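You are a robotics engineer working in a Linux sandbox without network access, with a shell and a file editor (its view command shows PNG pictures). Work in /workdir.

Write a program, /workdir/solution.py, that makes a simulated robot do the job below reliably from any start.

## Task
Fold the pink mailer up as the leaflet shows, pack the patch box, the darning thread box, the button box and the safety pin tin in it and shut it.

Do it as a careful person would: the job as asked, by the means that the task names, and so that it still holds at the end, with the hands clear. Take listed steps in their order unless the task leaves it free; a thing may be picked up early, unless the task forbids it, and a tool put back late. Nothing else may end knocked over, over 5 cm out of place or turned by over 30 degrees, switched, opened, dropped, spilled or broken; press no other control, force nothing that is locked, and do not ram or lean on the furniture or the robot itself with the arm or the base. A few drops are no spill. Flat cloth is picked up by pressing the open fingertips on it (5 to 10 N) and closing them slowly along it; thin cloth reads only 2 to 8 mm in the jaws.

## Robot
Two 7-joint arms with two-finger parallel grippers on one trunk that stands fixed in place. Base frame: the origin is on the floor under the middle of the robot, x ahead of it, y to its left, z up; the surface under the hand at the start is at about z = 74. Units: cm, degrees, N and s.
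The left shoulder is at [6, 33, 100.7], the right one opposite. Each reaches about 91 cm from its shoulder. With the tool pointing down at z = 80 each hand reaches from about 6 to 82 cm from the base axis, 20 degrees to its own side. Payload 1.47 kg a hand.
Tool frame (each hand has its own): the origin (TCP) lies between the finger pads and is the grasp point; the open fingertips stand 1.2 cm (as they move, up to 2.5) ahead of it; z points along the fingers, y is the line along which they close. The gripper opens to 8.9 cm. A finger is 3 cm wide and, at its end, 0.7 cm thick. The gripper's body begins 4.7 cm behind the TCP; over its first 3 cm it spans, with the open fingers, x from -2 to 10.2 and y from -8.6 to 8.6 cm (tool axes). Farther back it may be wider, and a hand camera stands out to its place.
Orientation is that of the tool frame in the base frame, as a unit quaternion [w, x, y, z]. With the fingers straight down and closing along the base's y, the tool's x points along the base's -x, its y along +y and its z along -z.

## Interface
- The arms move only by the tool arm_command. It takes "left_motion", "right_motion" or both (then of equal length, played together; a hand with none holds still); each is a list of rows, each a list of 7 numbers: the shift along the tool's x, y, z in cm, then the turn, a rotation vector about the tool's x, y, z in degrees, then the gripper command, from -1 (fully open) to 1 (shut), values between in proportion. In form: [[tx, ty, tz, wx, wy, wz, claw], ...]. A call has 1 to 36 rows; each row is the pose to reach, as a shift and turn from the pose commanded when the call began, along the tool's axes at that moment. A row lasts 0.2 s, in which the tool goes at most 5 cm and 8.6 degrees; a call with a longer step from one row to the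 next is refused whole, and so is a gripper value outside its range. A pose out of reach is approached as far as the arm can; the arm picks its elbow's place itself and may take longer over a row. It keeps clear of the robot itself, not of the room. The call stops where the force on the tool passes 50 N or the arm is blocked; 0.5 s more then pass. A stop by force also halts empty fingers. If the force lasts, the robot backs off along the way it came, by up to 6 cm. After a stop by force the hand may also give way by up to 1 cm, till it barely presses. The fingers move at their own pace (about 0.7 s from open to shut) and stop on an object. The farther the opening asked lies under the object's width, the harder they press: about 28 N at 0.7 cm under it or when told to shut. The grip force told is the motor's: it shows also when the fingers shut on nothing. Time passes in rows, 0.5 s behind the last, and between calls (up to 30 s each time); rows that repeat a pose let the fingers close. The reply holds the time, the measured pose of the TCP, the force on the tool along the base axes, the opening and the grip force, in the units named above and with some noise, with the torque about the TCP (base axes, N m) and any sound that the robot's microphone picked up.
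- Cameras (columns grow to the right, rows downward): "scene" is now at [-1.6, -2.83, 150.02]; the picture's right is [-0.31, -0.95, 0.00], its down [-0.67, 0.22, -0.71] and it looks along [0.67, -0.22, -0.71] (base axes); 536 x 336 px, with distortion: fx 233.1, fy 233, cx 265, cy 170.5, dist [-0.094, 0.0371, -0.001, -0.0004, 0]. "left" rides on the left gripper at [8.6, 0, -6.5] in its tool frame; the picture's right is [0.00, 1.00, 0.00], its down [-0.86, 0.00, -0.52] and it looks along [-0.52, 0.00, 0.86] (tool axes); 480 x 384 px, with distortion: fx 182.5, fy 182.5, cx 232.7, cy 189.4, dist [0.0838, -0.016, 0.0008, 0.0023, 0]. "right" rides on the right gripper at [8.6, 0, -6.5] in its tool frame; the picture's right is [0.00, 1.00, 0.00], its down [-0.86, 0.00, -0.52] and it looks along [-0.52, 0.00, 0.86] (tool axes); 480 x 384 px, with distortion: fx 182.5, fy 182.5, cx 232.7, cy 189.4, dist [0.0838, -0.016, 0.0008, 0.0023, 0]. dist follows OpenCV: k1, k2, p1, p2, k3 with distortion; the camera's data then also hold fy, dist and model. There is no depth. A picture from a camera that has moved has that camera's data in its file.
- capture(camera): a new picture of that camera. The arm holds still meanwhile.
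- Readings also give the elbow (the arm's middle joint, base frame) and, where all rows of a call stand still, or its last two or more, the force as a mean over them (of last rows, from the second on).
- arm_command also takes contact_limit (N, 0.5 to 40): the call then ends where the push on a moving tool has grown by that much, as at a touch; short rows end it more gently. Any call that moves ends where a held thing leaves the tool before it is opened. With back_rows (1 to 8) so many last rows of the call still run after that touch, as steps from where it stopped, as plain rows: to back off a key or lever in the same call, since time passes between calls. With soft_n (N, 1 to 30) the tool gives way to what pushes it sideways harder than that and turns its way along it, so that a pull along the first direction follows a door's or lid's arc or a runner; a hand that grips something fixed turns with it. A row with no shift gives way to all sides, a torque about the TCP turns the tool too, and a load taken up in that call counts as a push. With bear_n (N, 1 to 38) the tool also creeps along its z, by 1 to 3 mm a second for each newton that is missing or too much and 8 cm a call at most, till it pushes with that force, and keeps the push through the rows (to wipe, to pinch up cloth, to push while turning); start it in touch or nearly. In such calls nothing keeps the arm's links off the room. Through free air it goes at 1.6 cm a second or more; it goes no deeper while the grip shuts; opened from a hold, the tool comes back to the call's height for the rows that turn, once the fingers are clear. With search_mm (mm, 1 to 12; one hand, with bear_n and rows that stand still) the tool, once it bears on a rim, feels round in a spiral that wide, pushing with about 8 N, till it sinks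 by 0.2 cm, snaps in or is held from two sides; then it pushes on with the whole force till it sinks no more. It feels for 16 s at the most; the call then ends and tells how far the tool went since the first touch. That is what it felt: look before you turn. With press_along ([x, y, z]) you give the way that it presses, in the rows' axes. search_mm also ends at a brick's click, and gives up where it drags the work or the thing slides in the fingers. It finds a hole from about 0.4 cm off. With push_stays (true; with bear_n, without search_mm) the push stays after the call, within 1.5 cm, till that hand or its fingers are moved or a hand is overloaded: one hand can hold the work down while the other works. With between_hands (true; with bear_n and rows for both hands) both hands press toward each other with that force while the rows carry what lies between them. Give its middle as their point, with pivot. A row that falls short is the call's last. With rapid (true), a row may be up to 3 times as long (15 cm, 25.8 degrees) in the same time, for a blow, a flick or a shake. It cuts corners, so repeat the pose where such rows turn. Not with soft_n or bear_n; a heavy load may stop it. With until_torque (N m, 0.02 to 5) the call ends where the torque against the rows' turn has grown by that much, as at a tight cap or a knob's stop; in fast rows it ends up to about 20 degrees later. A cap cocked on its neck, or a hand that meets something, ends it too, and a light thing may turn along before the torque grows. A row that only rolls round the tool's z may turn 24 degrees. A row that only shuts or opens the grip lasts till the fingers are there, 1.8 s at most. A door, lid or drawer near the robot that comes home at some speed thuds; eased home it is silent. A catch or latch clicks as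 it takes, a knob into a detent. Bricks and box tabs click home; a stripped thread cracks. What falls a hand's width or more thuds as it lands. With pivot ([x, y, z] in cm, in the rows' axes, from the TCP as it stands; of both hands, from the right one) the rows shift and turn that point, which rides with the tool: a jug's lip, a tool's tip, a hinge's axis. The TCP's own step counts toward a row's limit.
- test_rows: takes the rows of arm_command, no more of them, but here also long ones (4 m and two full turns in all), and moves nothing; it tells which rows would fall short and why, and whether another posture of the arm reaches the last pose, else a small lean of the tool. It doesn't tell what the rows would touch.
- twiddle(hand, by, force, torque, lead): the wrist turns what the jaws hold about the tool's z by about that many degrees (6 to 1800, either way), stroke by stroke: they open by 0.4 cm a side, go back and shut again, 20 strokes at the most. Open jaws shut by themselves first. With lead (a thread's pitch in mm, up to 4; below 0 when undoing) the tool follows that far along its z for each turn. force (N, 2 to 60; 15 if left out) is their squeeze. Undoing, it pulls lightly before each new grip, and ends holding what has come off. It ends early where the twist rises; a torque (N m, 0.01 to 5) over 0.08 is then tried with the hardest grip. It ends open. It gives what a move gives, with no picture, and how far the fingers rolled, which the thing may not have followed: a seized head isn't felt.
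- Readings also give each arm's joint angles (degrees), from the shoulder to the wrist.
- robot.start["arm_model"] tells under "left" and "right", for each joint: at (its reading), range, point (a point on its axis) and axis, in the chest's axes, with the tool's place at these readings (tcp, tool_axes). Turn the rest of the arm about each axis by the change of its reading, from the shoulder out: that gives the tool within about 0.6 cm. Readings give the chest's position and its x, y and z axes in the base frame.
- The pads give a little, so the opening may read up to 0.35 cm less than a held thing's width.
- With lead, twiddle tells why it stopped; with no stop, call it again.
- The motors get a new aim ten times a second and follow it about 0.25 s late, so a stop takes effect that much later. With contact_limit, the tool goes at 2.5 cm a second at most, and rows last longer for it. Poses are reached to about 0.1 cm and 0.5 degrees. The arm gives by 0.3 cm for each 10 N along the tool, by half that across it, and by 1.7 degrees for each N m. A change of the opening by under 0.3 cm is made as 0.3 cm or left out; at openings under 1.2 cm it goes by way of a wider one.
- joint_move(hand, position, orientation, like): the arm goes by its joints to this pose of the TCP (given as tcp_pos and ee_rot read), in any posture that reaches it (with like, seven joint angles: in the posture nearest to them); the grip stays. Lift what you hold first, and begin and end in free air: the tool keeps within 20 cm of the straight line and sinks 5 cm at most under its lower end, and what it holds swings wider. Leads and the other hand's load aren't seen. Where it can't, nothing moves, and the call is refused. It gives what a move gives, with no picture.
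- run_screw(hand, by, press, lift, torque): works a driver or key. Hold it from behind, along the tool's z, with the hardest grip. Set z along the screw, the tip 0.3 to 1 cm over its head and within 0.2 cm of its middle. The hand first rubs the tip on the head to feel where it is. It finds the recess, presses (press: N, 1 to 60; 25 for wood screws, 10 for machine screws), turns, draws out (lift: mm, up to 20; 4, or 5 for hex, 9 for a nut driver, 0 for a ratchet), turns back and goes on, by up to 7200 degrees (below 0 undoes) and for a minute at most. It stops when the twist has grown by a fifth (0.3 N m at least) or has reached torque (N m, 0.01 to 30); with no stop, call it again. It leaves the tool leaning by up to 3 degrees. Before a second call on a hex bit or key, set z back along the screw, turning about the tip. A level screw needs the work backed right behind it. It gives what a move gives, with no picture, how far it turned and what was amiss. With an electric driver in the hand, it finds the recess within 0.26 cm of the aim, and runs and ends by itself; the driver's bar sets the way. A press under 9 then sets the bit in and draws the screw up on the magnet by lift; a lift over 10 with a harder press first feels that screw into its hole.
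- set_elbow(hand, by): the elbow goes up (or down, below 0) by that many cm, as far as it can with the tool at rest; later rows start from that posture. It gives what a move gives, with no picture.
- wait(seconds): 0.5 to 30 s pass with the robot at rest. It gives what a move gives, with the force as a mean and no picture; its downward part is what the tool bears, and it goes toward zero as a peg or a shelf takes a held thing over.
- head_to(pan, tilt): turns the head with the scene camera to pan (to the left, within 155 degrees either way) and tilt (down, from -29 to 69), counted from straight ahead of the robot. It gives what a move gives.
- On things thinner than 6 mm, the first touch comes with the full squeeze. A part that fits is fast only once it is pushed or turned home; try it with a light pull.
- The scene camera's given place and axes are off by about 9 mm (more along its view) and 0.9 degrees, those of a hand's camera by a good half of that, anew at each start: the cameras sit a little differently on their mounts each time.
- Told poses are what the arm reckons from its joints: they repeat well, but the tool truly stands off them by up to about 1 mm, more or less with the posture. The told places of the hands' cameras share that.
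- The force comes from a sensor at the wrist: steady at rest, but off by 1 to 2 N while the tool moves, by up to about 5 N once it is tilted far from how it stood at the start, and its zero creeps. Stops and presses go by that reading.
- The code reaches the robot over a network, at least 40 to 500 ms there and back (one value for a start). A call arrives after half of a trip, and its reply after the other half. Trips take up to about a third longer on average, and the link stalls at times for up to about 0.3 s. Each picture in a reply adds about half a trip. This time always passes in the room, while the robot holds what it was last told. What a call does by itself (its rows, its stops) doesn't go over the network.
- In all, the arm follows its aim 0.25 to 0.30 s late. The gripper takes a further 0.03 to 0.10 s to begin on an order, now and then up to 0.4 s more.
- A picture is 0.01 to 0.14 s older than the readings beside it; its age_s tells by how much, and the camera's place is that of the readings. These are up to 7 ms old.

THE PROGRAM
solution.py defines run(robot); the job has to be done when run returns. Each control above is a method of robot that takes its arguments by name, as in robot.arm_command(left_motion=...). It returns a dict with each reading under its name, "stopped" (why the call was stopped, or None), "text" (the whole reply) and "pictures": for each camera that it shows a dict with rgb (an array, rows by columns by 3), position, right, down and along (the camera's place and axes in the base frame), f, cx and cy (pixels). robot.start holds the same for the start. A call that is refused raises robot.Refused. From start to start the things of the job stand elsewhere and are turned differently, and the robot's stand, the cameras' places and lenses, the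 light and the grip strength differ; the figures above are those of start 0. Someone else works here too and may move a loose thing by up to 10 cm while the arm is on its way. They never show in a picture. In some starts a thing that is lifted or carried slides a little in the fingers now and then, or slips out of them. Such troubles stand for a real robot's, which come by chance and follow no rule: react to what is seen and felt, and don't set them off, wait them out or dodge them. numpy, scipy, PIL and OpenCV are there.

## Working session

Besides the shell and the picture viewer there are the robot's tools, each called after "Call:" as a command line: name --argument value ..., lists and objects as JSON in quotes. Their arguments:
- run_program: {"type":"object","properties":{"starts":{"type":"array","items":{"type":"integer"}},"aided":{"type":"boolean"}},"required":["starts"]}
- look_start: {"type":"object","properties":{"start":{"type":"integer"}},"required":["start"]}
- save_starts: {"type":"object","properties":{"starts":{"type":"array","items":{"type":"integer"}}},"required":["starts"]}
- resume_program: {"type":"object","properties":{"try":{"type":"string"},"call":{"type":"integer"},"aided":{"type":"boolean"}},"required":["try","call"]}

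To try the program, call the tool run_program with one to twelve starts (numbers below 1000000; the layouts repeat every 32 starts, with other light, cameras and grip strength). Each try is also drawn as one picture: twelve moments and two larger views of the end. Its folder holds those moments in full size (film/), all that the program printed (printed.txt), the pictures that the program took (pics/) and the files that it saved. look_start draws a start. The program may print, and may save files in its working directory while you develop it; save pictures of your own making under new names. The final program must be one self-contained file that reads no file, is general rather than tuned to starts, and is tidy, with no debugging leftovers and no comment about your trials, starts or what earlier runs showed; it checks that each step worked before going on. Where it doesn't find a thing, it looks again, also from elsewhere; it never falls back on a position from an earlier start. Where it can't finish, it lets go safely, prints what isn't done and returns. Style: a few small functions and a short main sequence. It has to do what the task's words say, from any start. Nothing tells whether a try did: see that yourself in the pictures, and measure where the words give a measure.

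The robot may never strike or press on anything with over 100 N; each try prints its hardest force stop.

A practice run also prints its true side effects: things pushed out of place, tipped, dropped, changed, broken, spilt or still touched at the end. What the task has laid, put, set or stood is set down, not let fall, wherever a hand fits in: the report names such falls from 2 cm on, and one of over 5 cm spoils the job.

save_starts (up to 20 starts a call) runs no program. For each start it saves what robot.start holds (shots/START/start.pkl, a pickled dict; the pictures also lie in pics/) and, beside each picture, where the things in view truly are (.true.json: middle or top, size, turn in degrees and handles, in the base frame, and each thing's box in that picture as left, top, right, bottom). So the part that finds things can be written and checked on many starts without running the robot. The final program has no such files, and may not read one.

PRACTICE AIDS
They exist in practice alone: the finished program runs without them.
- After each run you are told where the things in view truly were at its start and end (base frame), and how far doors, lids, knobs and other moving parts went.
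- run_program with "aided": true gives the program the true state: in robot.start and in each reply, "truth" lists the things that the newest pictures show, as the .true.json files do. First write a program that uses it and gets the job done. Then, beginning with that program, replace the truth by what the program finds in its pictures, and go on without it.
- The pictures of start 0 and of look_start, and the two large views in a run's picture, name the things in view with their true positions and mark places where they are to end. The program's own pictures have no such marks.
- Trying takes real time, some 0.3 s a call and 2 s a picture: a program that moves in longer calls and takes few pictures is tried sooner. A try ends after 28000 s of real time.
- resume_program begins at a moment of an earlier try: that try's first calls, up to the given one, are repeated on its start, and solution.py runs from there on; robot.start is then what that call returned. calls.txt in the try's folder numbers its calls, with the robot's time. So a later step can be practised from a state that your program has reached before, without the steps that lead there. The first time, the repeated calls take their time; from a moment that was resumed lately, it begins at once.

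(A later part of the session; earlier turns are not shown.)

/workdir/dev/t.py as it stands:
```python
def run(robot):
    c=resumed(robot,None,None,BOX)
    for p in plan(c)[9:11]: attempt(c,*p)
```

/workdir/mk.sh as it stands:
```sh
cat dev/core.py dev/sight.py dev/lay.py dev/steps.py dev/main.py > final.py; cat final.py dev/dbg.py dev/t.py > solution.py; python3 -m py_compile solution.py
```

```bash
cd /workdir; grep -A14 "see#.*darn.*pick_up" runs/078_start1018/log.txt | tail -19 | cut -c1-140
```

```text
  see#66 darn [ 46.5 -28.7  54.8] err[ 0.28  0.32 -0.25] share 0.72 pick_up<pack
#67 lower<pick_up R[  2.2 -34.9   8. ] F[-0.1  0.3 -0.2] 
  see#68 darn [ 46.8 -28.5  54.8] err[ 0.59  0.53 -0.25] share 0.59 pick_up<pack
#69 lower<pick_up R[  2.6 -34.8   3.4] F[-0.2 -0.   0. ] 
  see#70 darn [ 46.8 -27.7  54.8] err[ 0.59  1.26 -0.2 ] share 0.49 pick_up<pack
#71 lower<pick_up R[  2.5 -34.    2.6] F[ 0.1  0.2 -0.2] 
#72 lower<pick_up R[  2.6 -34.1   0.5] F[-0.1  0.3 -0.3] 
#73 pick_up<pack R[  2.5 -34.    0.6] F[-0.   0.3 -0.6] w4.92  held[ 1.3 -0.   0.5] yaw0 tilt0 t752.8
#74 carry<pack R[  2.6 -34.   10.5] F[-0.1  0.1 -0.6] w4.92  held[ 1.4 -0.   0.5] yaw0 tilt0 t754.6
#75 carry<pack R[ -1.4 -21.   10.4] F[ 0.1  0.  -0.9] w4.92  held[ 1.3 -0.   0.5] yaw0 tilt0 t759.1
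#76 carry<pack R[ 0.3 -0.  10.5] F[ 0.   0.  -0.9] w4.92  dM[ 0.8 -0.2  0.9] tilt0 held[1.3 0.  0.5] yaw-0 tilt0 t761.8
#77 set_down<pack R[0.3 0.1 3.6] F[-1.  -0.3 -0.6] w4.92  dM[ 0.8 -0.2  0.9] tilt0 held[ 1.4 -0.   0.5] yaw-0 tilt0 t765.6
#78 set_down<pack R[0.4 0.  2.3] F[-0.   0.2  0.3] w4.92  dM[ 0.9 -0.2  0.9] tilt0 held[1.4 0.  0.5] yaw-0 tilt0 t767.7
#79 open<set_down R[0.3 0.  2.6] F[-0.   0.2 -0.5]  dM[ 0.9 -0.2  0.9] tilt0
#80 rise<set_down R[ 0.3 -0.  11.6] F[-0.1 -0.  -0.4]  dM[ 0.9 -0.2  0.9] tilt0
#81 pack R[ -8.  -20.1  15.9] F[ 0.1  0.3 -0.5]  dM[ 0.9 -0.2  0.9] tilt0
#82 park<locate JM  dM[ 0.9 -0.2  0.9] tilt0
  see#84 pink [48.5  6.4 -5.3] err[-0.19  0.31 -0.26] share 0.98 locate<look
#85 showing<showing L[-4.  8. 14.] F[0.6 0.3 0.4]  dM[ 0.2 -0.3  0.3] tilt0
```

```bash
cd /workdir; python3 dev/vi.py 078_start1018:darn:66 078_start1018:darn:68 078_start1018:darn:70
```

```text
078_start1018:darn:66 true likeness [0.6281617] along [0.29 1.08 1.3 ] col [-0.81 -0.16  0.2 ] tinted 0.77
078_start1018:darn:68 true likeness [0.45111301] along [0.05 0.93 1.14] col [-0.69 -0.15  0.1 ] tinted 0.77
078_start1018:darn:70 true likeness [0.17463153] along [0.03 0.27 1.02] col [-0.21 -0.02  0.09] tinted 0.38
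```

View /workdir/tmp/m.png

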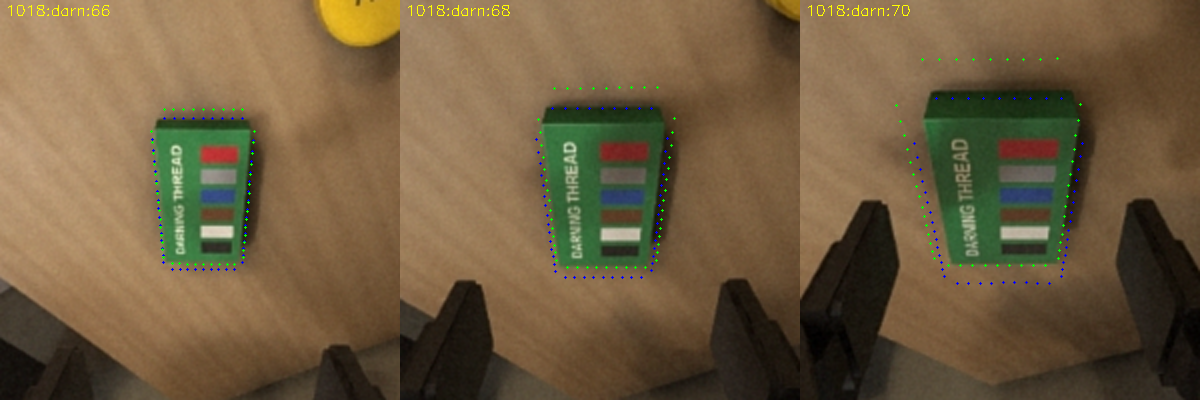

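```bash
cd /workdir; : > dev/t.py; sh mk.sh
```

```text
(no output)
```

Call:
run_program --starts '[1019,1020,1022,1023,1024,1025,1026,1027,1028,1029,1030,1031]' --aided true

```text
start 1019: the program ran to its end; ended at 1043 s after 437 calls; force stops 0; side effects: none; picture: runs/079_start1019/film.png
truly, at the start (base frame, cm): pink mailer middle [46.8, 3.8, 74.1], turned -90.0 degrees; patch box middle [58.0, 34.4, 74.8], turned 161.0 degrees; pink mailer inside top [47.2, 3.8, 74.3], turned -90.0 degrees; darning thread box middle [42.9, -34.8, 74.8], turned -91.0 degrees; button box middle [46.3, 38.0, 74.8], turned -65.0 degrees; safety pin tin middle [56.5, -33.1, 74.8], turned -173.0 degrees; pink mailer right wall top middle [46.8, -13.6, 74.1], turned to 0.0 degrees (shut 90.0, open 0.0); pink mailer right outer wall middle [46.8, -9.4, 74.1], turned to -0.0 degrees (shut 90.0, open 0.0); pink mailer right inner wall middle [46.9, -17.7, 74.1], turned to 0.0 degrees (shut 90.0, open 0.0); pink mailer right front ear middle [38.0, -7.5, 74.1], turned to -0.0 degrees (shut 90.0, open 0.0); pink mailer right back ear middle [55.7, -7.5, 74.1], turned to 0.0 degrees (shut 90.0, open 0.0); pink mailer left wall top middle [46.8, 21.2, 74.1], turned to 0.0 degrees (shut 90.0, open 0.0); pink mailer left inner wall middle [46.8, 25.2, 74.1], turned to 0.0 degrees (shut 90.0, open 0.0); pink mailer left front ear middle [37.9, 15.0, 74.1], turned to -0.0 degrees (shut 90.0, open 0.0); pink mailer left outer wall middle [46.8, 17.0, 74.1], turned to -0.0 degrees (shut 90.0, open 0.0); pink mailer front wall middle [37.8, 3.8, 74.1], turned to -0.0 degrees (shut 90.0, open 0.0)
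truly, at the end (base frame, cm): pink mailer right wall top middle [44.2, -8.3, 81.9], turned to 88.2 degrees (shut 90.0, open 0.0); pink mailer left wall top middle [46.7, 9.6, 81.9], turned to 87.6 degrees (shut 90.0, open 0.0); pink mailer right outer wall middle [44.2, -8.6, 78.0], turned to 89.7 degrees (shut 90.0, open 0.0); pink mailer right lid wing middle [44.6, -7.4, 78.8], turned to 92.3 degrees (shut 90.0, open 0.0); pink mailer right inner wall middle [44.3, -7.9, 78.1], turned to 91.3 degrees (shut 90.0, open 0.0); pink mailer left outer wall middle [46.8, 9.9, 78.0], turned to 89.7 degrees (shut 90.0, open 0.0); pink mailer left lid wing middle [46.9, 8.7, 78.8], turned to 91.8 degrees (shut 90.0, open 0.0); pink mailer left inner wall middle [46.7, 9.2, 78.1], turned to 91.9 degrees (shut 90.0, open 0.0); pink mailer lid middle [45.5, 0.7, 81.6], turned to 91.5 degrees (shut 90.0, open 0.0); pink mailer front wall middle [40.3, 1.4, 78.0], turned to 89.3 degrees (shut 90.0, open 0.0); pink mailer tuck flap middle [40.6, 1.4, 77.9], turned to 88.2 degrees (shut 90.0, open 0.0); pink mailer back wall middle [50.5, 0.0, 78.0], turned to 91.0 degrees (shut 90.0, open 0.0)
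truly, parts that move: pink mailer right wall top turns from 90 (shut) to 0 (open) degrees: 0 at the start, -1 to 98.1 on the way, 88.2 at the end; pink mailer right outer wall turns from 90 (shut) to 0 (open) degrees: -0 at the start, -0 to 90.3 on the way, 89.7 at the end; pink mailer right inner wall turns from 90 (shut) to 0 (open) degrees: 0 at the start, 0 to 110.8 on the way, 91.3 at the end; pink mailer right front ear turns from 90 (shut) to 0 (open) degrees: -0 at the start, -24.5 to 147.4 on the way, 89.5 at the end; pink mailer right back ear turns from 90 (shut) to 0 (open) degrees: 0 at the start, -64.9 to 148.2 on the way, 89.5 at the end; pink mailer left wall top turns from 90 (shut) to 0 (open) degrees: 0 at the start, 0 to 97.6 on the way, 87.6 at the end; pink mailer left inner wall turns from 90 (shut) to 0 (open) degrees: 0 at the start, 0 to 109 on the way, 91.9 at the end; pink mailer left front ear turns from 90 (shut) to 0 (open) degrees: -0 at the start, -24.5 to 149.1 on the way, 89.5 at the end
Trouble trying to fold and latch the right side: the side wall is not between the fingers.
The mailer is folded, packed and shut.

start 1020: the program ran to its end; ended at 1043 s after 521 calls; force stops 0; side effects: none; picture: runs/079_start1020/film.png
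truly, at the start (base frame, cm): pink mailer middle [62.5, -1.0, 74.1], turned 32.0 degrees; patch box middle [58.1, 43.2, 74.8], turned -150.0 degrees; pink mailer inside top [62.3, -0.7, 74.3], turned 32.0 degrees; darning thread box middle [49.2, -34.9, 74.8], turned 13.0 degrees; button box middle [47.2, 44.2, 74.8], turned 115.0 degrees; safety pin tin middle [58.7, -28.6, 74.8], turned 71.0 degrees; pink mailer left front ear middle [57.7, -14.5, 74.1], turned to -0.0 degrees (shut 90.0, open 0.0); pink mailer left inner wall middle [44.3, -12.5, 74.1], turned to 0.0 degrees (shut 90.0, open 0.0); pink mailer left wall top middle [47.8, -10.3, 74.1], turned to 0.0 degrees (shut 90.0, open 0.0); pink mailer left outer wall middle [51.3, -8.0, 74.1], turned to -0.0 degrees (shut 90.0, open 0.0); pink mailer tuck flap middle [48.5, 21.3, 74.1], turned to -0.0 degrees (shut 90.0, open 0.0); pink mailer left lid wing middle [43.7, 8.1, 74.1], turned to 0.0 degrees (shut 90.0, open 0.0); pink mailer front wall middle [67.3, -8.6, 74.1], turned to 0.0 degrees (shut 90.0, open 0.0); pink mailer lid middle [53.0, 14.1, 74.1], turned to -0.0 degrees (shut 90.0, open 0.0); pink mailer left back ear middle [48.2, 0.5, 74.1], turned to 0.0 degrees (shut 90.0, open 0.0); pink mailer back wall middle [57.7, 6.6, 74.1], turned to -0.0 degrees (shut 90.0, open 0.0)
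truly, at the end (base frame, cm): pink mailer right wall top middle [46.5, -4.6, 81.9], turned to 89.1 degrees (shut 90.0, open 0.0); pink mailer left wall top middle [47.4, 13.5, 81.9], turned to 88.6 degrees (shut 90.0, open 0.0); pink mailer right outer wall middle [46.4, -4.9, 78.0], turned to 89.7 degrees (shut 90.0, open 0.0); pink mailer right lid wing middle [46.8, -3.6, 78.8], turned to 92.9 degrees (shut 90.0, open 0.0); pink mailer right inner wall middle [46.5, -4.2, 78.1], turned to 90.4 degrees (shut 90.0, open 0.0); pink mailer left outer wall middle [47.4, 13.8, 78.0], turned to 89.7 degrees (shut 90.0, open 0.0); pink mailer left lid wing middle [47.6, 12.6, 78.8], turned to 91.6 degrees (shut 90.0, open 0.0); pink mailer left inner wall middle [47.4, 13.1, 78.1], turned to 90.9 degrees (shut 90.0, open 0.0); pink mailer lid middle [47.0, 4.5, 81.6], turned to 91.4 degrees (shut 90.0, open 0.0); pink mailer front wall middle [41.7, 4.7, 78.0], turned to 89.3 degrees (shut 90.0, open 0.0); pink mailer tuck flap middle [42.0, 4.7, 77.9], turned to 88.3 degrees (shut 90.0, open 0.0); pink mailer back wall middle [52.0, 4.2, 78.0], turned to 91.0 degrees (shut 90.0, open 0.0)
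truly, parts that move: pink mailer left front ear turns from 90 (shut) to 0 (open) degrees: -0 at the start, -25.9 to 148.4 on the way, 89.5 at the end; pink mailer left inner wall turns from 90 (shut) to 0 (open) degrees: 0 at the start, -0.1 to 107.6 on the way, 90.9 at the end; pink mailer left wall top turns from 90 (shut) to 0 (open) degrees: 0 at the start, 0 to 97.4 on the way, 88.6 at the end; pink mailer left outer wall turns from 90 (shut) to 0 (open) degrees: -0 at the start, -0 to 90 on the way, 89.7 at the end; pink mailer tuck flap turns from 90 (shut) to 0 (open) degrees: -0 at the start, -0 to 126.2 on the way, 88.3 at the end; pink mailer left lid wing turns from 90 (shut) to 0 (open) degrees: 0 at the start, 0 to 159.5 on the way, 91.6 at the end; pink mailer front wall turns from 90 (shut) to 0 (open) degrees: 0 at the start, -0.9 to 147.6 on the way, 89.3 at the end; pink mailer lid turns from 90 (shut) to 0 (open) degrees: -0 at the start, -0.7 to 91.5 on the way, 91.4 at the end
An item slipped out of the fingers.
Trouble trying to pack the darning thread box: it is not in the box.
The mailer is folded, packed and shut.

start 1022: the program ran to its end; ended at 1014 s after 422 calls; force stops 0; side effects: none; picture: runs/079_start1022/film.png
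truly, at the start (base frame, cm): pink mailer middle [51.9, -4.7, 74.1], turned -102.0 degrees; patch box middle [55.2, 29.6, 74.8], turned -46.0 degrees; pink mailer inside top [52.3, -4.7, 74.3], turned -102.0 degrees; darning thread box middle [43.1, -41.5, 74.8], turned 48.0 degrees; button box middle [41.5, 30.6, 74.8], turned 49.0 degrees; safety pin tin middle [59.4, -43.1, 74.8], turned -149.0 degrees; pink mailer left front ear middle [45.7, 8.3, 74.1], turned to -0.0 degrees (shut 90.0, open 0.0); pink mailer left wall top middle [55.6, 12.3, 74.1], turned to 0.0 degrees (shut 90.0, open 0.0); pink mailer left inner wall middle [56.5, 16.3, 74.1], turned to 0.0 degrees (shut 90.0, open 0.0); pink mailer left outer wall middle [54.7, 8.2, 74.1], turned to -0.0 degrees (shut 90.0, open 0.0); pink mailer front wall middle [43.1, -2.7, 74.1], turned to 0.0 degrees (shut 90.0, open 0.0); pink mailer left back ear middle [63.0, 4.5, 74.1], turned to 0.0 degrees (shut 90.0, open 0.0); pink mailer right inner wall middle [47.3, -25.6, 74.1], turned to 0.0 degrees (shut 90.0, open 0.0); pink mailer right wall top middle [48.2, -21.6, 74.1], turned to 0.0 degrees (shut 90.0, open 0.0); pink mailer right front ear middle [40.9, -13.8, 74.1], turned to -0.0 degrees (shut 90.0, open 0.0); pink mailer right outer wall middle [49.1, -17.6, 74.1], turned to -0.0 degrees (shut 90.0, open 0.0)
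truly, at the end (base frame, cm): pink mailer right wall top middle [45.3, -14.4, 81.8], turned to 90.4 degrees (shut 90.0, open 0.0); pink mailer left wall top middle [45.2, 3.7, 81.9], turned to 88.0 degrees (shut 90.0, open 0.0); pink mailer right outer wall middle [45.3, -14.7, 78.0], turned to 89.7 degrees (shut 90.0, open 0.0); pink mailer right lid wing middle [45.6, -13.4, 78.8], turned to 93.6 degrees (shut 90.0, open 0.0); pink mailer right inner wall middle [45.3, -14.0, 78.1], turned to 89.1 degrees (shut 90.0, open 0.0); pink mailer left outer wall middle [45.2, 4.0, 78.0], turned to 89.7 degrees (shut 90.0, open 0.0); pink mailer left lid wing middle [45.5, 2.8, 78.8], turned to 92.1 degrees (shut 90.0, open 0.0); pink mailer left inner wall middle [45.2, 3.3, 78.1], turned to 91.5 degrees (shut 90.0, open 0.0); pink mailer lid middle [45.3, -5.3, 81.6], turned to 91.5 degrees (shut 90.0, open 0.0); pink mailer front wall middle [40.1, -5.4, 78.0], turned to 89.3 degrees (shut 90.0, open 0.0); pink mailer tuck flap middle [40.4, -5.4, 77.9], turned to 88.2 degrees (shut 90.0, open 0.0); pink mailer back wall middle [50.3, -5.3, 78.0], turned to 91.0 degrees (shut 90.0, open 0.0)
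truly, parts that move: pink mailer left front ear turns from 90 (shut) to 0 (open) degrees: -0 at the start, -25.4 to 146.9 on the way, 89.5 at the end; pink mailer left wall top turns from 90 (shut) to 0 (open) degrees: 0 at the start, 0 to 97.8 on the way, 88 at the end; pink mailer left inner wall turns from 90 (shut) to 0 (open) degrees: 0 at the start, 0 to 109.1 on the way, 91.5 at the end; pink mailer left outer wall turns from 90 (shut) to 0 (open) degrees: -0 at the start, -0 to 90.3 on the way, 89.7 at the end; pink mailer front wall turns from 90 (shut) to 0 (open) degrees: 0 at the start, 0 to 147.4 on the way, 89.3 at the end; pink mailer left back ear turns from 90 (shut) to 0 (open) degrees: 0 at the start, -69.5 to 146.6 on the way, 89.5 at the end; pink mailer right inner wall turns from 90 (shut) to 0 (open) degrees: 0 at the start, 0 to 110 on the way, 89.1 at the end; pink mailer right wall top turns from 90 (shut) to 0 (open) degrees: 0 at the start, -1 to 99 on the way, 90.4 at the end
The mailer is folded, packed and shut.

start 1023: the program ran to its end; ended at 979 s after 416 calls; force stops 0; side effects: none; picture: runs/079_start1023/film.png
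truly, at the start (base frame, cm): pink mailer middle [41.8, -5.0, 74.1], turned -90.0 degrees; patch box middle [51.7, 33.8, 74.8], turned 12.0 degrees; pink mailer inside top [42.2, -5.0, 74.3], turned -90.0 degrees; darning thread box middle [36.4, -39.7, 74.8], turned -40.0 degrees; button box middle [39.1, 30.8, 74.8], turned 74.0 degrees; safety pin tin middle [51.3, -40.8, 74.8], turned -148.0 degrees; pink mailer right back ear middle [50.7, -16.3, 74.1], turned to 0.0 degrees (shut 90.0, open 0.0); pink mailer right lid wing middle [59.5, -16.0, 74.1], turned to 0.0 degrees (shut 90.0, open 0.0); pink mailer left inner wall middle [41.8, 16.5, 74.1], turned to 0.0 degrees (shut 90.0, open 0.0); pink mailer left wall top middle [41.8, 12.4, 74.1], turned to 0.0 degrees (shut 90.0, open 0.0); pink mailer right wall top middle [41.8, -22.4, 74.1], turned to 0.0 degrees (shut 90.0, open 0.0); pink mailer right inner wall middle [41.8, -26.5, 74.1], turned to 0.0 degrees (shut 90.0, open 0.0); pink mailer right outer wall middle [41.8, -18.2, 74.1], turned to -0.0 degrees (shut 90.0, open 0.0); pink mailer left outer wall middle [41.8, 8.2, 74.1], turned to -0.0 degrees (shut 90.0, open 0.0); pink mailer left back ear middle [50.6, 6.3, 74.1], turned to 0.0 degrees (shut 90.0, open 0.0); pink mailer left front ear middle [32.9, 6.3, 74.1], turned to -0.0 degrees (shut 90.0, open 0.0)
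truly, at the end (base frame, cm): pink mailer right wall top middle [46.1, -11.7, 81.9], turned to 90.2 degrees (shut 90.0, open 0.0); pink mailer left wall top middle [46.8, 6.3, 81.9], turned to 89.0 degrees (shut 90.0, open 0.0); pink mailer right outer wall middle [46.1, -12.0, 78.0], turned to 89.7 degrees (shut 90.0, open 0.0); pink mailer right lid wing middle [46.4, -10.7, 78.8], turned to 92.9 degrees (shut 90.0, open 0.0); pink mailer right inner wall middle [46.1, -11.3, 78.1], turned to 89.3 degrees (shut 90.0, open 0.0); pink mailer left outer wall middle [46.8, 6.7, 78.0], turned to 89.7 degrees (shut 90.0, open 0.0); pink mailer left lid wing middle [47.0, 5.5, 78.8], turned to 89.3 degrees (shut 90.0, open 0.0); pink mailer left inner wall middle [46.8, 6.0, 78.1], turned to 90.5 degrees (shut 90.0, open 0.0); pink mailer lid middle [46.5, -2.7, 81.6], turned to 91.5 degrees (shut 90.0, open 0.0); pink mailer front wall middle [41.2, -2.5, 78.0], turned to 89.3 degrees (shut 90.0, open 0.0); pink mailer tuck flap middle [41.5, -2.5, 77.9], turned to 88.2 degrees (shut 90.0, open 0.0); pink mailer back wall middle [51.5, -2.9, 78.0], turned to 91.0 degrees (shut 90.0, open 0.0)
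truly, parts that move: pink mailer right back ear turns from 90 (shut) to 0 (open) degrees: 0 at the start, -69 to 147.5 on the way, 89.5 at the end; pink mailer right lid wing turns from 90 (shut) to 0 (open) degrees: 0 at the start, 0 to 160 on the way, 92.9 at the end; pink mailer left inner wall turns from 90 (shut) to 0 (open) degrees: 0 at the start, 0 to 109.7 on the way, 90.5 at the end; pink mailer left wall top turns from 90 (shut) to 0 (open) degrees: 0 at the start, 0 to 97.5 on the way, 89 at the end; pink mailer right wall top turns from 90 (shut) to 0 (open) degrees: 0 at the start, -1 to 98.1 on the way, 90.2 at the end; pink mailer right inner wall turns from 90 (shut) to 0 (open) degrees: 0 at the start, 0 to 105.9 on the way, 89.3 at the end; pink mailer right outer wall turns from 90 (shut) to 0 (open) degrees: -0 at the start, -0 to 90.3 on the way, 89.7 at the end; pink mailer left outer wall turns from 90 (shut) to 0 (open) degrees: -0 at the start, -0 to 90.3 on the way, 89.7 at the end
The mailer is folded, packed and shut.

start 1024: the program ran to its end; ended at 965 s after 448 calls; force stops 0; side effects: none; picture: runs/079_start1024/film.png
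truly, at the start (base frame, cm): pink mailer middle [56.8, -5.0, 74.1], turned -90.0 degrees; patch box middle [69.4, 27.9, 74.8], turned 165.0 degrees; pink mailer inside top [57.2, -5.0, 74.3], turned -90.0 degrees; darning thread box middle [56.3, -39.1, 74.8], turned -70.0 degrees; button box middle [52.5, 28.9, 74.8], turned -16.0 degrees; safety pin tin middle [67.7, -34.7, 74.8], turned -20.0 degrees; pink mailer left inner wall middle [56.8, 16.5, 74.1], turned to 0.0 degrees (shut 90.0, open 0.0); pink mailer left wall top middle [56.8, 12.4, 74.1], turned to 0.0 degrees (shut 90.0, open 0.0); pink mailer left front ear middle [47.9, 6.3, 74.1], turned to -0.0 degrees (shut 90.0, open 0.0); pink mailer left outer wall middle [56.8, 8.2, 74.1], turned to -0.0 degrees (shut 90.0, open 0.0); pink mailer left back ear middle [65.6, 6.3, 74.1], turned to 0.0 degrees (shut 90.0, open 0.0); pink mailer right front ear middle [48.0, -16.3, 74.1], turned to -0.0 degrees (shut 90.0, open 0.0); pink mailer front wall middle [47.8, -5.0, 74.1], turned to -0.0 degrees (shut 90.0, open 0.0); pink mailer right wall top middle [56.8, -22.4, 74.1], turned to 0.0 degrees (shut 90.0, open 0.0); pink mailer right inner wall middle [56.8, -26.5, 74.1], turned to 0.0 degrees (shut 90.0, open 0.0); pink mailer right outer wall middle [56.8, -18.2, 74.1], turned to -0.0 degrees (shut 90.0, open 0.0)
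truly, at the end (base frame, cm): pink mailer right wall top middle [49.7, -12.8, 81.9], turned to 87.1 degrees (shut 90.0, open 0.0); pink mailer left wall top middle [50.0, 5.2, 81.9], turned to 87.2 degrees (shut 90.0, open 0.0); pink mailer left front ear middle [47.1, 5.3, 77.9], turned to 89.5 degrees (shut 90.0, open 0.0); pink mailer right outer wall middle [49.7, -13.1, 78.0], turned to 89.7 degrees (shut 90.0, open 0.0); pink mailer right lid wing middle [50.0, -11.8, 78.8], turned to 93.1 degrees (shut 90.0, open 0.0); pink mailer right inner wall middle [49.7, -12.4, 78.1], turned to 92.4 degrees (shut 90.0, open 0.0); pink mailer left outer wall middle [50.0, 5.6, 78.0], turned to 89.7 degrees (shut 90.0, open 0.0); pink mailer left lid wing middle [50.2, 4.2, 78.8], turned to 93.4 degrees (shut 90.0, open 0.0); pink mailer left inner wall middle [50.0, 4.9, 78.1], turned to 92.3 degrees (shut 90.0, open 0.0); pink mailer lid middle [49.9, -3.8, 81.7], turned to 91.1 degrees (shut 90.0, open 0.0); pink mailer front wall middle [44.6, -3.7, 78.0], turned to 89.3 degrees (shut 90.0, open 0.0); pink mailer tuck flap middle [44.9, -3.7, 78.0], turned to 88.6 degrees (shut 90.0, open 0.0); pink mailer back wall middle [54.9, -3.9, 78.0], turned to 91.0 degrees (shut 90.0, open 0.0)
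truly, parts that move: pink mailer left inner wall turns from 90 (shut) to 0 (open) degrees: 0 at the start, 0 to 110.1 on the way, 92.3 at the end; pink mailer left wall top turns from 90 (shut) to 0 (open) degrees: 0 at the start, 0 to 97.6 on the way, 87.2 at the end; pink mailer left front ear turns from 90 (shut) to 0 (open) degrees: -0 at the start, -26.9 to 149.3 on the way, 89.5 at the end; pink mailer left outer wall turns from 90 (shut) to 0 (open) degrees: -0 at the start, -0 to 90.3 on the way, 89.7 at the end; pink mailer left back ear turns from 90 (shut) to 0 (open) degrees: 0 at the start, -69.2 to 147.1 on the way, 89.5 at the end; pink mailer right front ear turns from 90 (shut) to 0 (open) degrees: -0 at the start, -26.9 to 153 on the way, 89.5 at the end; pink mailer front wall turns from 90 (shut) to 0 (open) degrees: -0 at the start, -0.8 to 147.9 on the way, 89.3 at the end; pink mailer right wall top turns from 90 (shut) to 0 (open) degrees: 0 at the start, -1 to 97.8 on the way, 87.1 at the end
An item slipped out of the fingers.
Trouble trying to pack the patch box: it is not in the box.
The mailer is folded, packed and shut.

start 1025: the program ran to its end; ended at 1063 s after 534 calls; force stops 0; side effects: none; picture: runs/079_start1025/film.png
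truly, at the start (base frame, cm): pink mailer middle [61.7, -2.0, 74.1], turned 55.0 degrees; patch box middle [62.4, 37.2, 74.8], turned 39.0 degrees; pink mailer inside top [61.4, -1.8, 74.3], turned 55.0 degrees; darning thread box middle [53.3, -32.0, 74.8], turned 96.0 degrees; button box middle [47.2, 38.7, 74.8], turned 143.0 degrees; safety pin tin middle [64.3, -34.0, 74.8], turned -42.0 degrees; pink mailer left inner wall middle [49.3, -19.6, 74.1], turned to 0.0 degrees (shut 90.0, open 0.0); pink mailer left wall top middle [51.7, -16.2, 74.1], turned to 0.0 degrees (shut 90.0, open 0.0); pink mailer tuck flap middle [40.2, 13.1, 74.1], turned to -0.0 degrees (shut 90.0, open 0.0); pink mailer left outer wall middle [54.1, -12.8, 74.1], turned to -0.0 degrees (shut 90.0, open 0.0); pink mailer left back ear middle [48.0, -6.2, 74.1], turned to 0.0 degrees (shut 90.0, open 0.0); pink mailer right lid wing middle [53.6, 17.2, 74.1], turned to 0.0 degrees (shut 90.0, open 0.0); pink mailer lid middle [47.1, 8.2, 74.1], turned to -0.0 degrees (shut 90.0, open 0.0); pink mailer left lid wing middle [40.8, -0.9, 74.1], turned to 0.0 degrees (shut 90.0, open 0.0); pink mailer left front ear middle [62.4, -16.4, 74.1], turned to -0.0 degrees (shut 90.0, open 0.0); pink mailer right back ear middle [60.9, 12.3, 74.1], turned to 0.0 degrees (shut 90.0, open 0.0)
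truly, at the end (base frame, cm): pink mailer right wall top middle [46.9, -6.7, 81.9], turned to 87.8 degrees (shut 90.0, open 0.0); pink mailer left wall top middle [47.9, 11.3, 81.9], turned to 88.0 degrees (shut 90.0, open 0.0); pink mailer right front ear middle [44.0, -6.5, 77.9], turned to 89.5 degrees (shut 90.0, open 0.0); pink mailer right outer wall middle [46.9, -7.0, 78.0], turned to 89.7 degrees (shut 90.0, open 0.0); pink mailer right lid wing middle [47.2, -5.7, 78.8], turned to 92.6 degrees (shut 90.0, open 0.0); pink mailer right inner wall middle [46.9, -6.3, 78.1], turned to 91.6 degrees (shut 90.0, open 0.0); pink mailer left outer wall middle [47.9, 11.7, 78.0], turned to 89.7 degrees (shut 90.0, open 0.0); pink mailer left lid wing middle [48.1, 10.4, 78.8], turned to 92.1 degrees (shut 90.0, open 0.0); pink mailer left inner wall middle [47.9, 11.0, 78.1], turned to 91.4 degrees (shut 90.0, open 0.0); pink mailer lid middle [47.4, 2.3, 81.6], turned to 91.5 degrees (shut 90.0, open 0.0); pink mailer front wall middle [42.2, 2.6, 78.0], turned to 89.3 degrees (shut 90.0, open 0.0); pink mailer tuck flap middle [42.5, 2.6, 77.9], turned to 88.2 degrees (shut 90.0, open 0.0); pink mailer back wall middle [52.5, 2.1, 78.0], turned to 91.0 degrees (shut 90.0, open 0.0)
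truly, parts that move: pink mailer left inner wall turns from 90 (shut) to 0 (open) degrees: 0 at the start, -0.4 to 109.9 on the way, 91.4 at the end; pink mailer left wall top turns from 90 (shut) to 0 (open) degrees: 0 at the start, -0.3 to 96.7 on the way, 88 at the end; pink mailer tuck flap turns from 90 (shut) to 0 (open) degrees: -0 at the start, -0 to 125.9 on the way, 88.2 at the end; pink mailer left outer wall turns from 90 (shut) to 0 (open) degrees: -0 at the start, -0 to 90.3 on the way, 89.7 at the end; pink mailer left back ear turns from 90 (shut) to 0 (open) degrees: 0 at the start, -67.9 to 144.9 on the way, 89.5 at the end; pink mailer right lid wing turns from 90 (shut) to 0 (open) degrees: 0 at the start, 0 to 161 on the way, 92.6 at the end; pink mailer lid turns from 90 (shut) to 0 (open) degrees: -0 at the start, -0.9 to 91.5 on the way, 91.5 at the end; pink mailer left lid wing turns from 90 (shut) to 0 (open) degrees: 0 at the start, 0 to 160.1 on the way, 92.1 at the end
An item slipped out of the fingers.
Trouble trying to pack the patch box: it is not in the box.
An item slipped out of the fingers.
Trouble trying to pack the darning thread box: it is not in the box.
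The mailer is folded, packed and shut.

start 1026: the program ran to its end; ended at 881 s after 400 calls; force stops 0; side effects: none; picture: runs/079_start1026/film.png
truly, at the start (base frame, cm): pink mailer middle [46.8, 0.0, 74.1], turned -90.0 degrees; patch box middle [52.3, 34.4, 74.8], turned 44.0 degrees; pink mailer inside top [47.2, 0.0, 74.3], turned -90.0 degrees; darning thread box middle [45.9, -35.9, 74.8], turned -141.0 degrees; button box middle [41.7, 39.8, 74.8], turned 61.0 degrees; safety pin tin middle [55.7, -36.3, 74.8], turned -67.0 degrees; pink mailer right wall top middle [46.8, -17.4, 74.1], turned to 0.0 degrees (shut 90.0, open 0.0); pink mailer right inner wall middle [46.8, -21.5, 74.1], turned to 0.0 degrees (shut 90.0, open 0.0); pink mailer right outer wall middle [46.8, -13.2, 74.1], turned to -0.0 degrees (shut 90.0, open 0.0); pink mailer right front ear middle [38.0, -11.3, 74.1], turned to -0.0 degrees (shut 90.0, open 0.0); pink mailer right back ear middle [55.7, -11.3, 74.1], turned to 0.0 degrees (shut 90.0, open 0.0); pink mailer front wall middle [37.8, 0.0, 74.1], turned to -0.0 degrees (shut 90.0, open 0.0); pink mailer left front ear middle [37.9, 11.3, 74.1], turned to -0.0 degrees (shut 90.0, open 0.0); pink mailer back wall middle [55.8, 0.0, 74.1], turned to -0.0 degrees (shut 90.0, open 0.0); pink mailer right lid wing middle [64.5, -11.0, 74.1], turned to 0.0 degrees (shut 90.0, open 0.0); pink mailer left outer wall middle [46.8, 13.2, 74.1], turned to -0.0 degrees (shut 90.0, open 0.0)
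truly, at the end (base frame, cm): pink mailer right wall top middle [47.5, -8.9, 81.9], turned to 89.2 degrees (shut 90.0, open 0.0); pink mailer left wall top middle [48.0, 9.2, 81.9], turned to 88.7 degrees (shut 90.0, open 0.0); pink mailer right outer wall middle [47.5, -9.2, 78.0], turned to 89.7 degrees (shut 90.0, open 0.0); pink mailer right lid wing middle [47.8, -8.0, 78.8], turned to 92.0 degrees (shut 90.0, open 0.0); pink mailer right inner wall middle [47.5, -8.5, 78.1], turned to 90.3 degrees (shut 90.0, open 0.0); pink mailer left outer wall middle [48.0, 9.5, 78.0], turned to 89.7 degrees (shut 90.0, open 0.0); pink mailer left lid wing middle [48.3, 8.3, 78.8], turned to 91.1 degrees (shut 90.0, open 0.0); pink mailer lid middle [47.8, 0.1, 81.6], turned to 91.4 degrees (shut 90.0, open 0.0); pink mailer front wall middle [42.5, 0.3, 78.0], turned to 89.3 degrees (shut 90.0, open 0.0); pink mailer tuck flap middle [42.8, 0.3, 77.9], turned to 88.3 degrees (shut 90.0, open 0.0); pink mailer back wall middle [52.8, 0.0, 78.0], turned to 91.0 degrees (shut 90.0, open 0.0)
truly, parts that move: pink mailer right wall top turns from 90 (shut) to 0 (open) degrees: 0 at the start, -0.9 to 97.9 on the way, 89.2 at the end; pink mailer right inner wall turns from 90 (shut) to 0 (open) degrees: 0 at the start, 0 to 109.3 on the way, 90.3 at the end; pink mailer right outer wall turns from 90 (shut) to 0 (open) degrees: -0 at the start, -0 to 90.3 on the way, 89.7 at the end; pink mailer right front ear turns from 90 (shut) to 0 (open) degrees: -0 at the start, -27.8 to 150.4 on the way, 89.5 at the end; pink mailer right back ear turns from 90 (shut) to 0 (open) degrees: 0 at the start, -69.3 to 146.1 on the way, 89.5 at the end; pink mailer front wall turns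 from 90 (shut) to 0 (open) degrees: -0 at the start, -0 to 148.6 on the way, 89.3 at the end; pink mailer left front ear turns from 90 (shut) to 0 (open) degrees: -0 at the start, -27.8 to 151.9 on the way, 89.5 at the end; pink mailer back wall turns from 90 (shut) to 0 (open) degrees: -0 at the start, -0 to 160.2 on the way, 91 at the end
The mailer is folded, packed and shut.

start 1027: the program ran to its end; ended at 887 s after 455 calls; force stops 0; side effects: none; picture: runs/079_start1027/film.png
truly, at the start (base frame, cm): pink mailer middle [53.9, -9.6, 74.1], turned -84.0 degrees; patch box middle [63.3, 21.2, 74.8], turned -162.0 degrees; pink mailer inside top [54.3, -9.6, 74.3], turned -84.0 degrees; darning thread box middle [49.1, -47.8, 74.8], turned -81.0 degrees; button box middle [49.4, 24.4, 74.8], turned -76.0 degrees; safety pin tin middle [61.0, -50.2, 74.8], turned -165.0 degrees; pink mailer left inner wall middle [51.6, 11.7, 74.1], turned to 0.0 degrees (shut 90.0, open 0.0); pink mailer left wall top middle [52.0, 7.7, 74.1], turned to 0.0 degrees (shut 90.0, open 0.0); pink mailer left front ear middle [43.9, 0.7, 74.1], turned to -0.0 degrees (shut 90.0, open 0.0); pink mailer left outer wall middle [52.5, 3.5, 74.1], turned to -0.0 degrees (shut 90.0, open 0.0); pink mailer right front ear middle [46.3, -21.8, 74.1], turned to -0.0 degrees (shut 90.0, open 0.0); pink mailer left back ear middle [61.5, 2.5, 74.1], turned to 0.0 degrees (shut 90.0, open 0.0); pink mailer front wall middle [45.0, -10.6, 74.1], turned to 0.0 degrees (shut 90.0, open 0.0); pink mailer right outer wall middle [55.3, -22.7, 74.1], turned to -0.0 degrees (shut 90.0, open 0.0); pink mailer right wall top middle [55.7, -26.9, 74.1], turned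 to 0.0 degrees (shut 90.0, open 0.0); pink mailer right inner wall middle [56.2, -31.0, 74.1], turned to 0.0 degrees (shut 90.0, open 0.0)
truly, at the end (base frame, cm): pink mailer right wall top middle [46.7, -20.6, 81.9], turned to 88.5 degrees (shut 90.0, open 0.0); pink mailer left wall top middle [46.2, -2.6, 81.9], turned to 88.4 degrees (shut 90.0, open 0.0); pink mailer right outer wall middle [46.7, -21.0, 78.0], turned to 89.7 degrees (shut 90.0, open 0.0); pink mailer right lid wing middle [46.9, -19.7, 78.8], turned to 93.0 degrees (shut 90.0, open 0.0); pink mailer right inner wall middle [46.7, -20.3, 78.1], turned to 90.9 degrees (shut 90.0, open 0.0); pink mailer left outer wall middle [46.2, -2.3, 78.0], turned to 89.7 degrees (shut 90.0, open 0.0); pink mailer left lid wing middle [46.5, -3.5, 78.8], turned to 91.6 degrees (shut 90.0, open 0.0); pink mailer lid middle [46.5, -11.6, 81.6], turned to 91.5 degrees (shut 90.0, open 0.0); pink mailer front wall middle [41.3, -11.8, 78.0], turned to 89.3 degrees (shut 90.0, open 0.0); pink mailer tuck flap middle [41.6, -11.7, 77.9], turned to 88.2 degrees (shut 90.0, open 0.0); pink mailer back wall middle [51.5, -11.5, 78.0], turned to 91.0 degrees (shut 90.0, open 0.0)
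truly, parts that move: pink mailer left inner wall turns from 90 (shut) to 0 (open) degrees: 0 at the start, 0 to 108.6 on the way, 91.1 at the end; pink mailer left wall top turns from 90 (shut) to 0 (open) degrees: 0 at the start, 0 to 97.8 on the way, 88.4 at the end; pink mailer left front ear turns from 90 (shut) to 0 (open) degrees: -0 at the start, -26.9 to 151 on the way, 89.5 at the end; pink mailer left outer wall turns from 90 (shut) to 0 (open) degrees: -0 at the start, -0 to 90.3 on the way, 89.7 at the end; pink mailer right front ear turns from 90 (shut) to 0 (open) degrees: -0 at the start, -26.9 to 152.2 on the way, 89.5 at the end; pink mailer left back ear turns from 90 (shut) to 0 (open) degrees: 0 at the start, -68.8 to 147.4 on the way, 89.5 at the end; pink mailer front wall turns from 90 (shut) to 0 (open) degrees: 0 at the start, -1.4 to 148 on the way, 89.3 at the end; pink mailer right outer wall turns from 90 (shut) to 0 (open) degrees: -0 at the start, -0 to 90.1 on the way, 89.7 at the end
An item slipped out of the fingers.
Trouble trying to pack the darning thread box: it is not in the box.
The mailer is folded, packed and shut.

start 1028: the program ran to its end; ended at 1032 s after 458 calls; force stops 0; side effects: none; picture: runs/079_start1028/film.png
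truly, at the start (base frame, cm): pink mailer middle [51.7, 6.6, 74.1], turned -80.0 degrees; patch box middle [62.3, 30.4, 74.8], turned -113.0 degrees; pink mailer inside top [52.1, 6.7, 74.3], turned -80.0 degrees; darning thread box middle [47.5, -36.4, 74.8], turned -23.0 degrees; button box middle [49.6, 39.9, 74.8], turned -171.0 degrees; safety pin tin middle [63.5, -31.8, 74.8], turned 85.0 degrees; pink mailer right inner wall middle [55.4, -14.5, 74.1], turned to 0.0 degrees (shut 90.0, open 0.0); pink mailer left wall top middle [48.8, 23.8, 74.1], turned to 0.0 degrees (shut 90.0, open 0.0); pink mailer left inner wall middle [48.1, 27.8, 74.1], turned to 0.0 degrees (shut 90.0, open 0.0); pink mailer left outer wall middle [49.5, 19.6, 74.1], turned to -0.0 degrees (shut 90.0, open 0.0); pink mailer right wall top middle [54.7, -10.5, 74.1], turned to 0.0 degrees (shut 90.0, open 0.0); pink mailer left front ear middle [41.1, 16.2, 74.1], turned to -0.0 degrees (shut 90.0, open 0.0); pink mailer left back ear middle [58.5, 19.2, 74.1], turned to 0.0 degrees (shut 90.0, open 0.0); pink mailer right outer wall middle [54.0, -6.4, 74.1], turned to -0.0 degrees (shut 90.0, open 0.0); pink mailer right front ear middle [44.9, -6.0, 74.1], turned to -0.0 degrees (shut 90.0, open 0.0); pink mailer right back ear middle [62.4, -3.0, 74.1], turned to 0.0 degrees (shut 90.0, open 0.0)
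truly, at the end (base frame, cm): pink mailer right wall top middle [45.8, -10.4, 81.9], turned to 90.2 degrees (shut 90.0, open 0.0); pink mailer left wall top middle [46.3, 7.6, 81.9], turned to 89.0 degrees (shut 90.0, open 0.0); pink mailer right outer wall middle [45.8, -10.8, 78.0], turned to 89.7 degrees (shut 90.0, open 0.0); pink mailer right lid wing middle [46.1, -9.5, 78.8], turned to 92.5 degrees (shut 90.0, open 0.0); pink mailer right inner wall middle [45.8, -10.0, 78.1], turned to 89.3 degrees (shut 90.0, open 0.0); pink mailer left outer wall middle [46.3, 7.9, 78.0], turned to 89.7 degrees (shut 90.0, open 0.0); pink mailer left lid wing middle [46.5, 6.8, 78.8], turned to 89.3 degrees (shut 90.0, open 0.0); pink mailer left inner wall middle [46.3, 7.2, 78.1], turned to 90.5 degrees (shut 90.0, open 0.0); pink mailer lid middle [46.1, -1.4, 81.6], turned to 91.4 degrees (shut 90.0, open 0.0); pink mailer front wall middle [40.9, -1.3, 78.0], turned to 89.3 degrees (shut 90.0, open 0.0); pink mailer tuck flap middle [41.2, -1.3, 77.9], turned to 88.3 degrees (shut 90.0, open 0.0); pink mailer back wall middle [51.1, -1.5, 78.0], turned to 91.0 degrees (shut 90.0, open 0.0)
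truly, parts that move: pink mailer right inner wall turns from 90 (shut) to 0 (open) degrees: 0 at the start, 0 to 110.5 on the way, 89.3 at the end; pink mailer left wall top turns from 90 (shut) to 0 (open) degrees: 0 at the start, 0 to 95.7 on the way, 89 at the end; pink mailer left inner wall turns from 90 (shut) to 0 (open) degrees: 0 at the start, 0 to 109.7 on the way, 90.5 at the end; pink mailer left outer wall turns from 90 (shut) to 0 (open) degrees: -0 at the start, -0 to 90.3 on the way, 89.7 at the end; pink mailer right wall top turns from 90 (shut) to 0 (open) degrees: 0 at the start, -0.9 to 98 on the way, 90.2 at the end; pink mailer left front ear turns from 90 (shut) to 0 (open) degrees: -0 at the start, -27.2 to 150 on the way, 89.5 at the end; pink mailer left back ear turns from 90 (shut) to 0 (open) degrees: 0 at the start, -68.8 to 143.9 on the way, 89.5 at the end; pink mailer right outer wall turns from 90 (shut) to 0 (open) degrees: -0 at the start, -0 to 90.3 on the way, 89.7 at the end
Trouble trying to pack the button box: it is not where it was.
The mailer is folded, packed and shut.

start 1029: the program ran to its end; ended at 807 s after 415 calls; force stops 0; side effects: none; picture: runs/079_start1029/film.png
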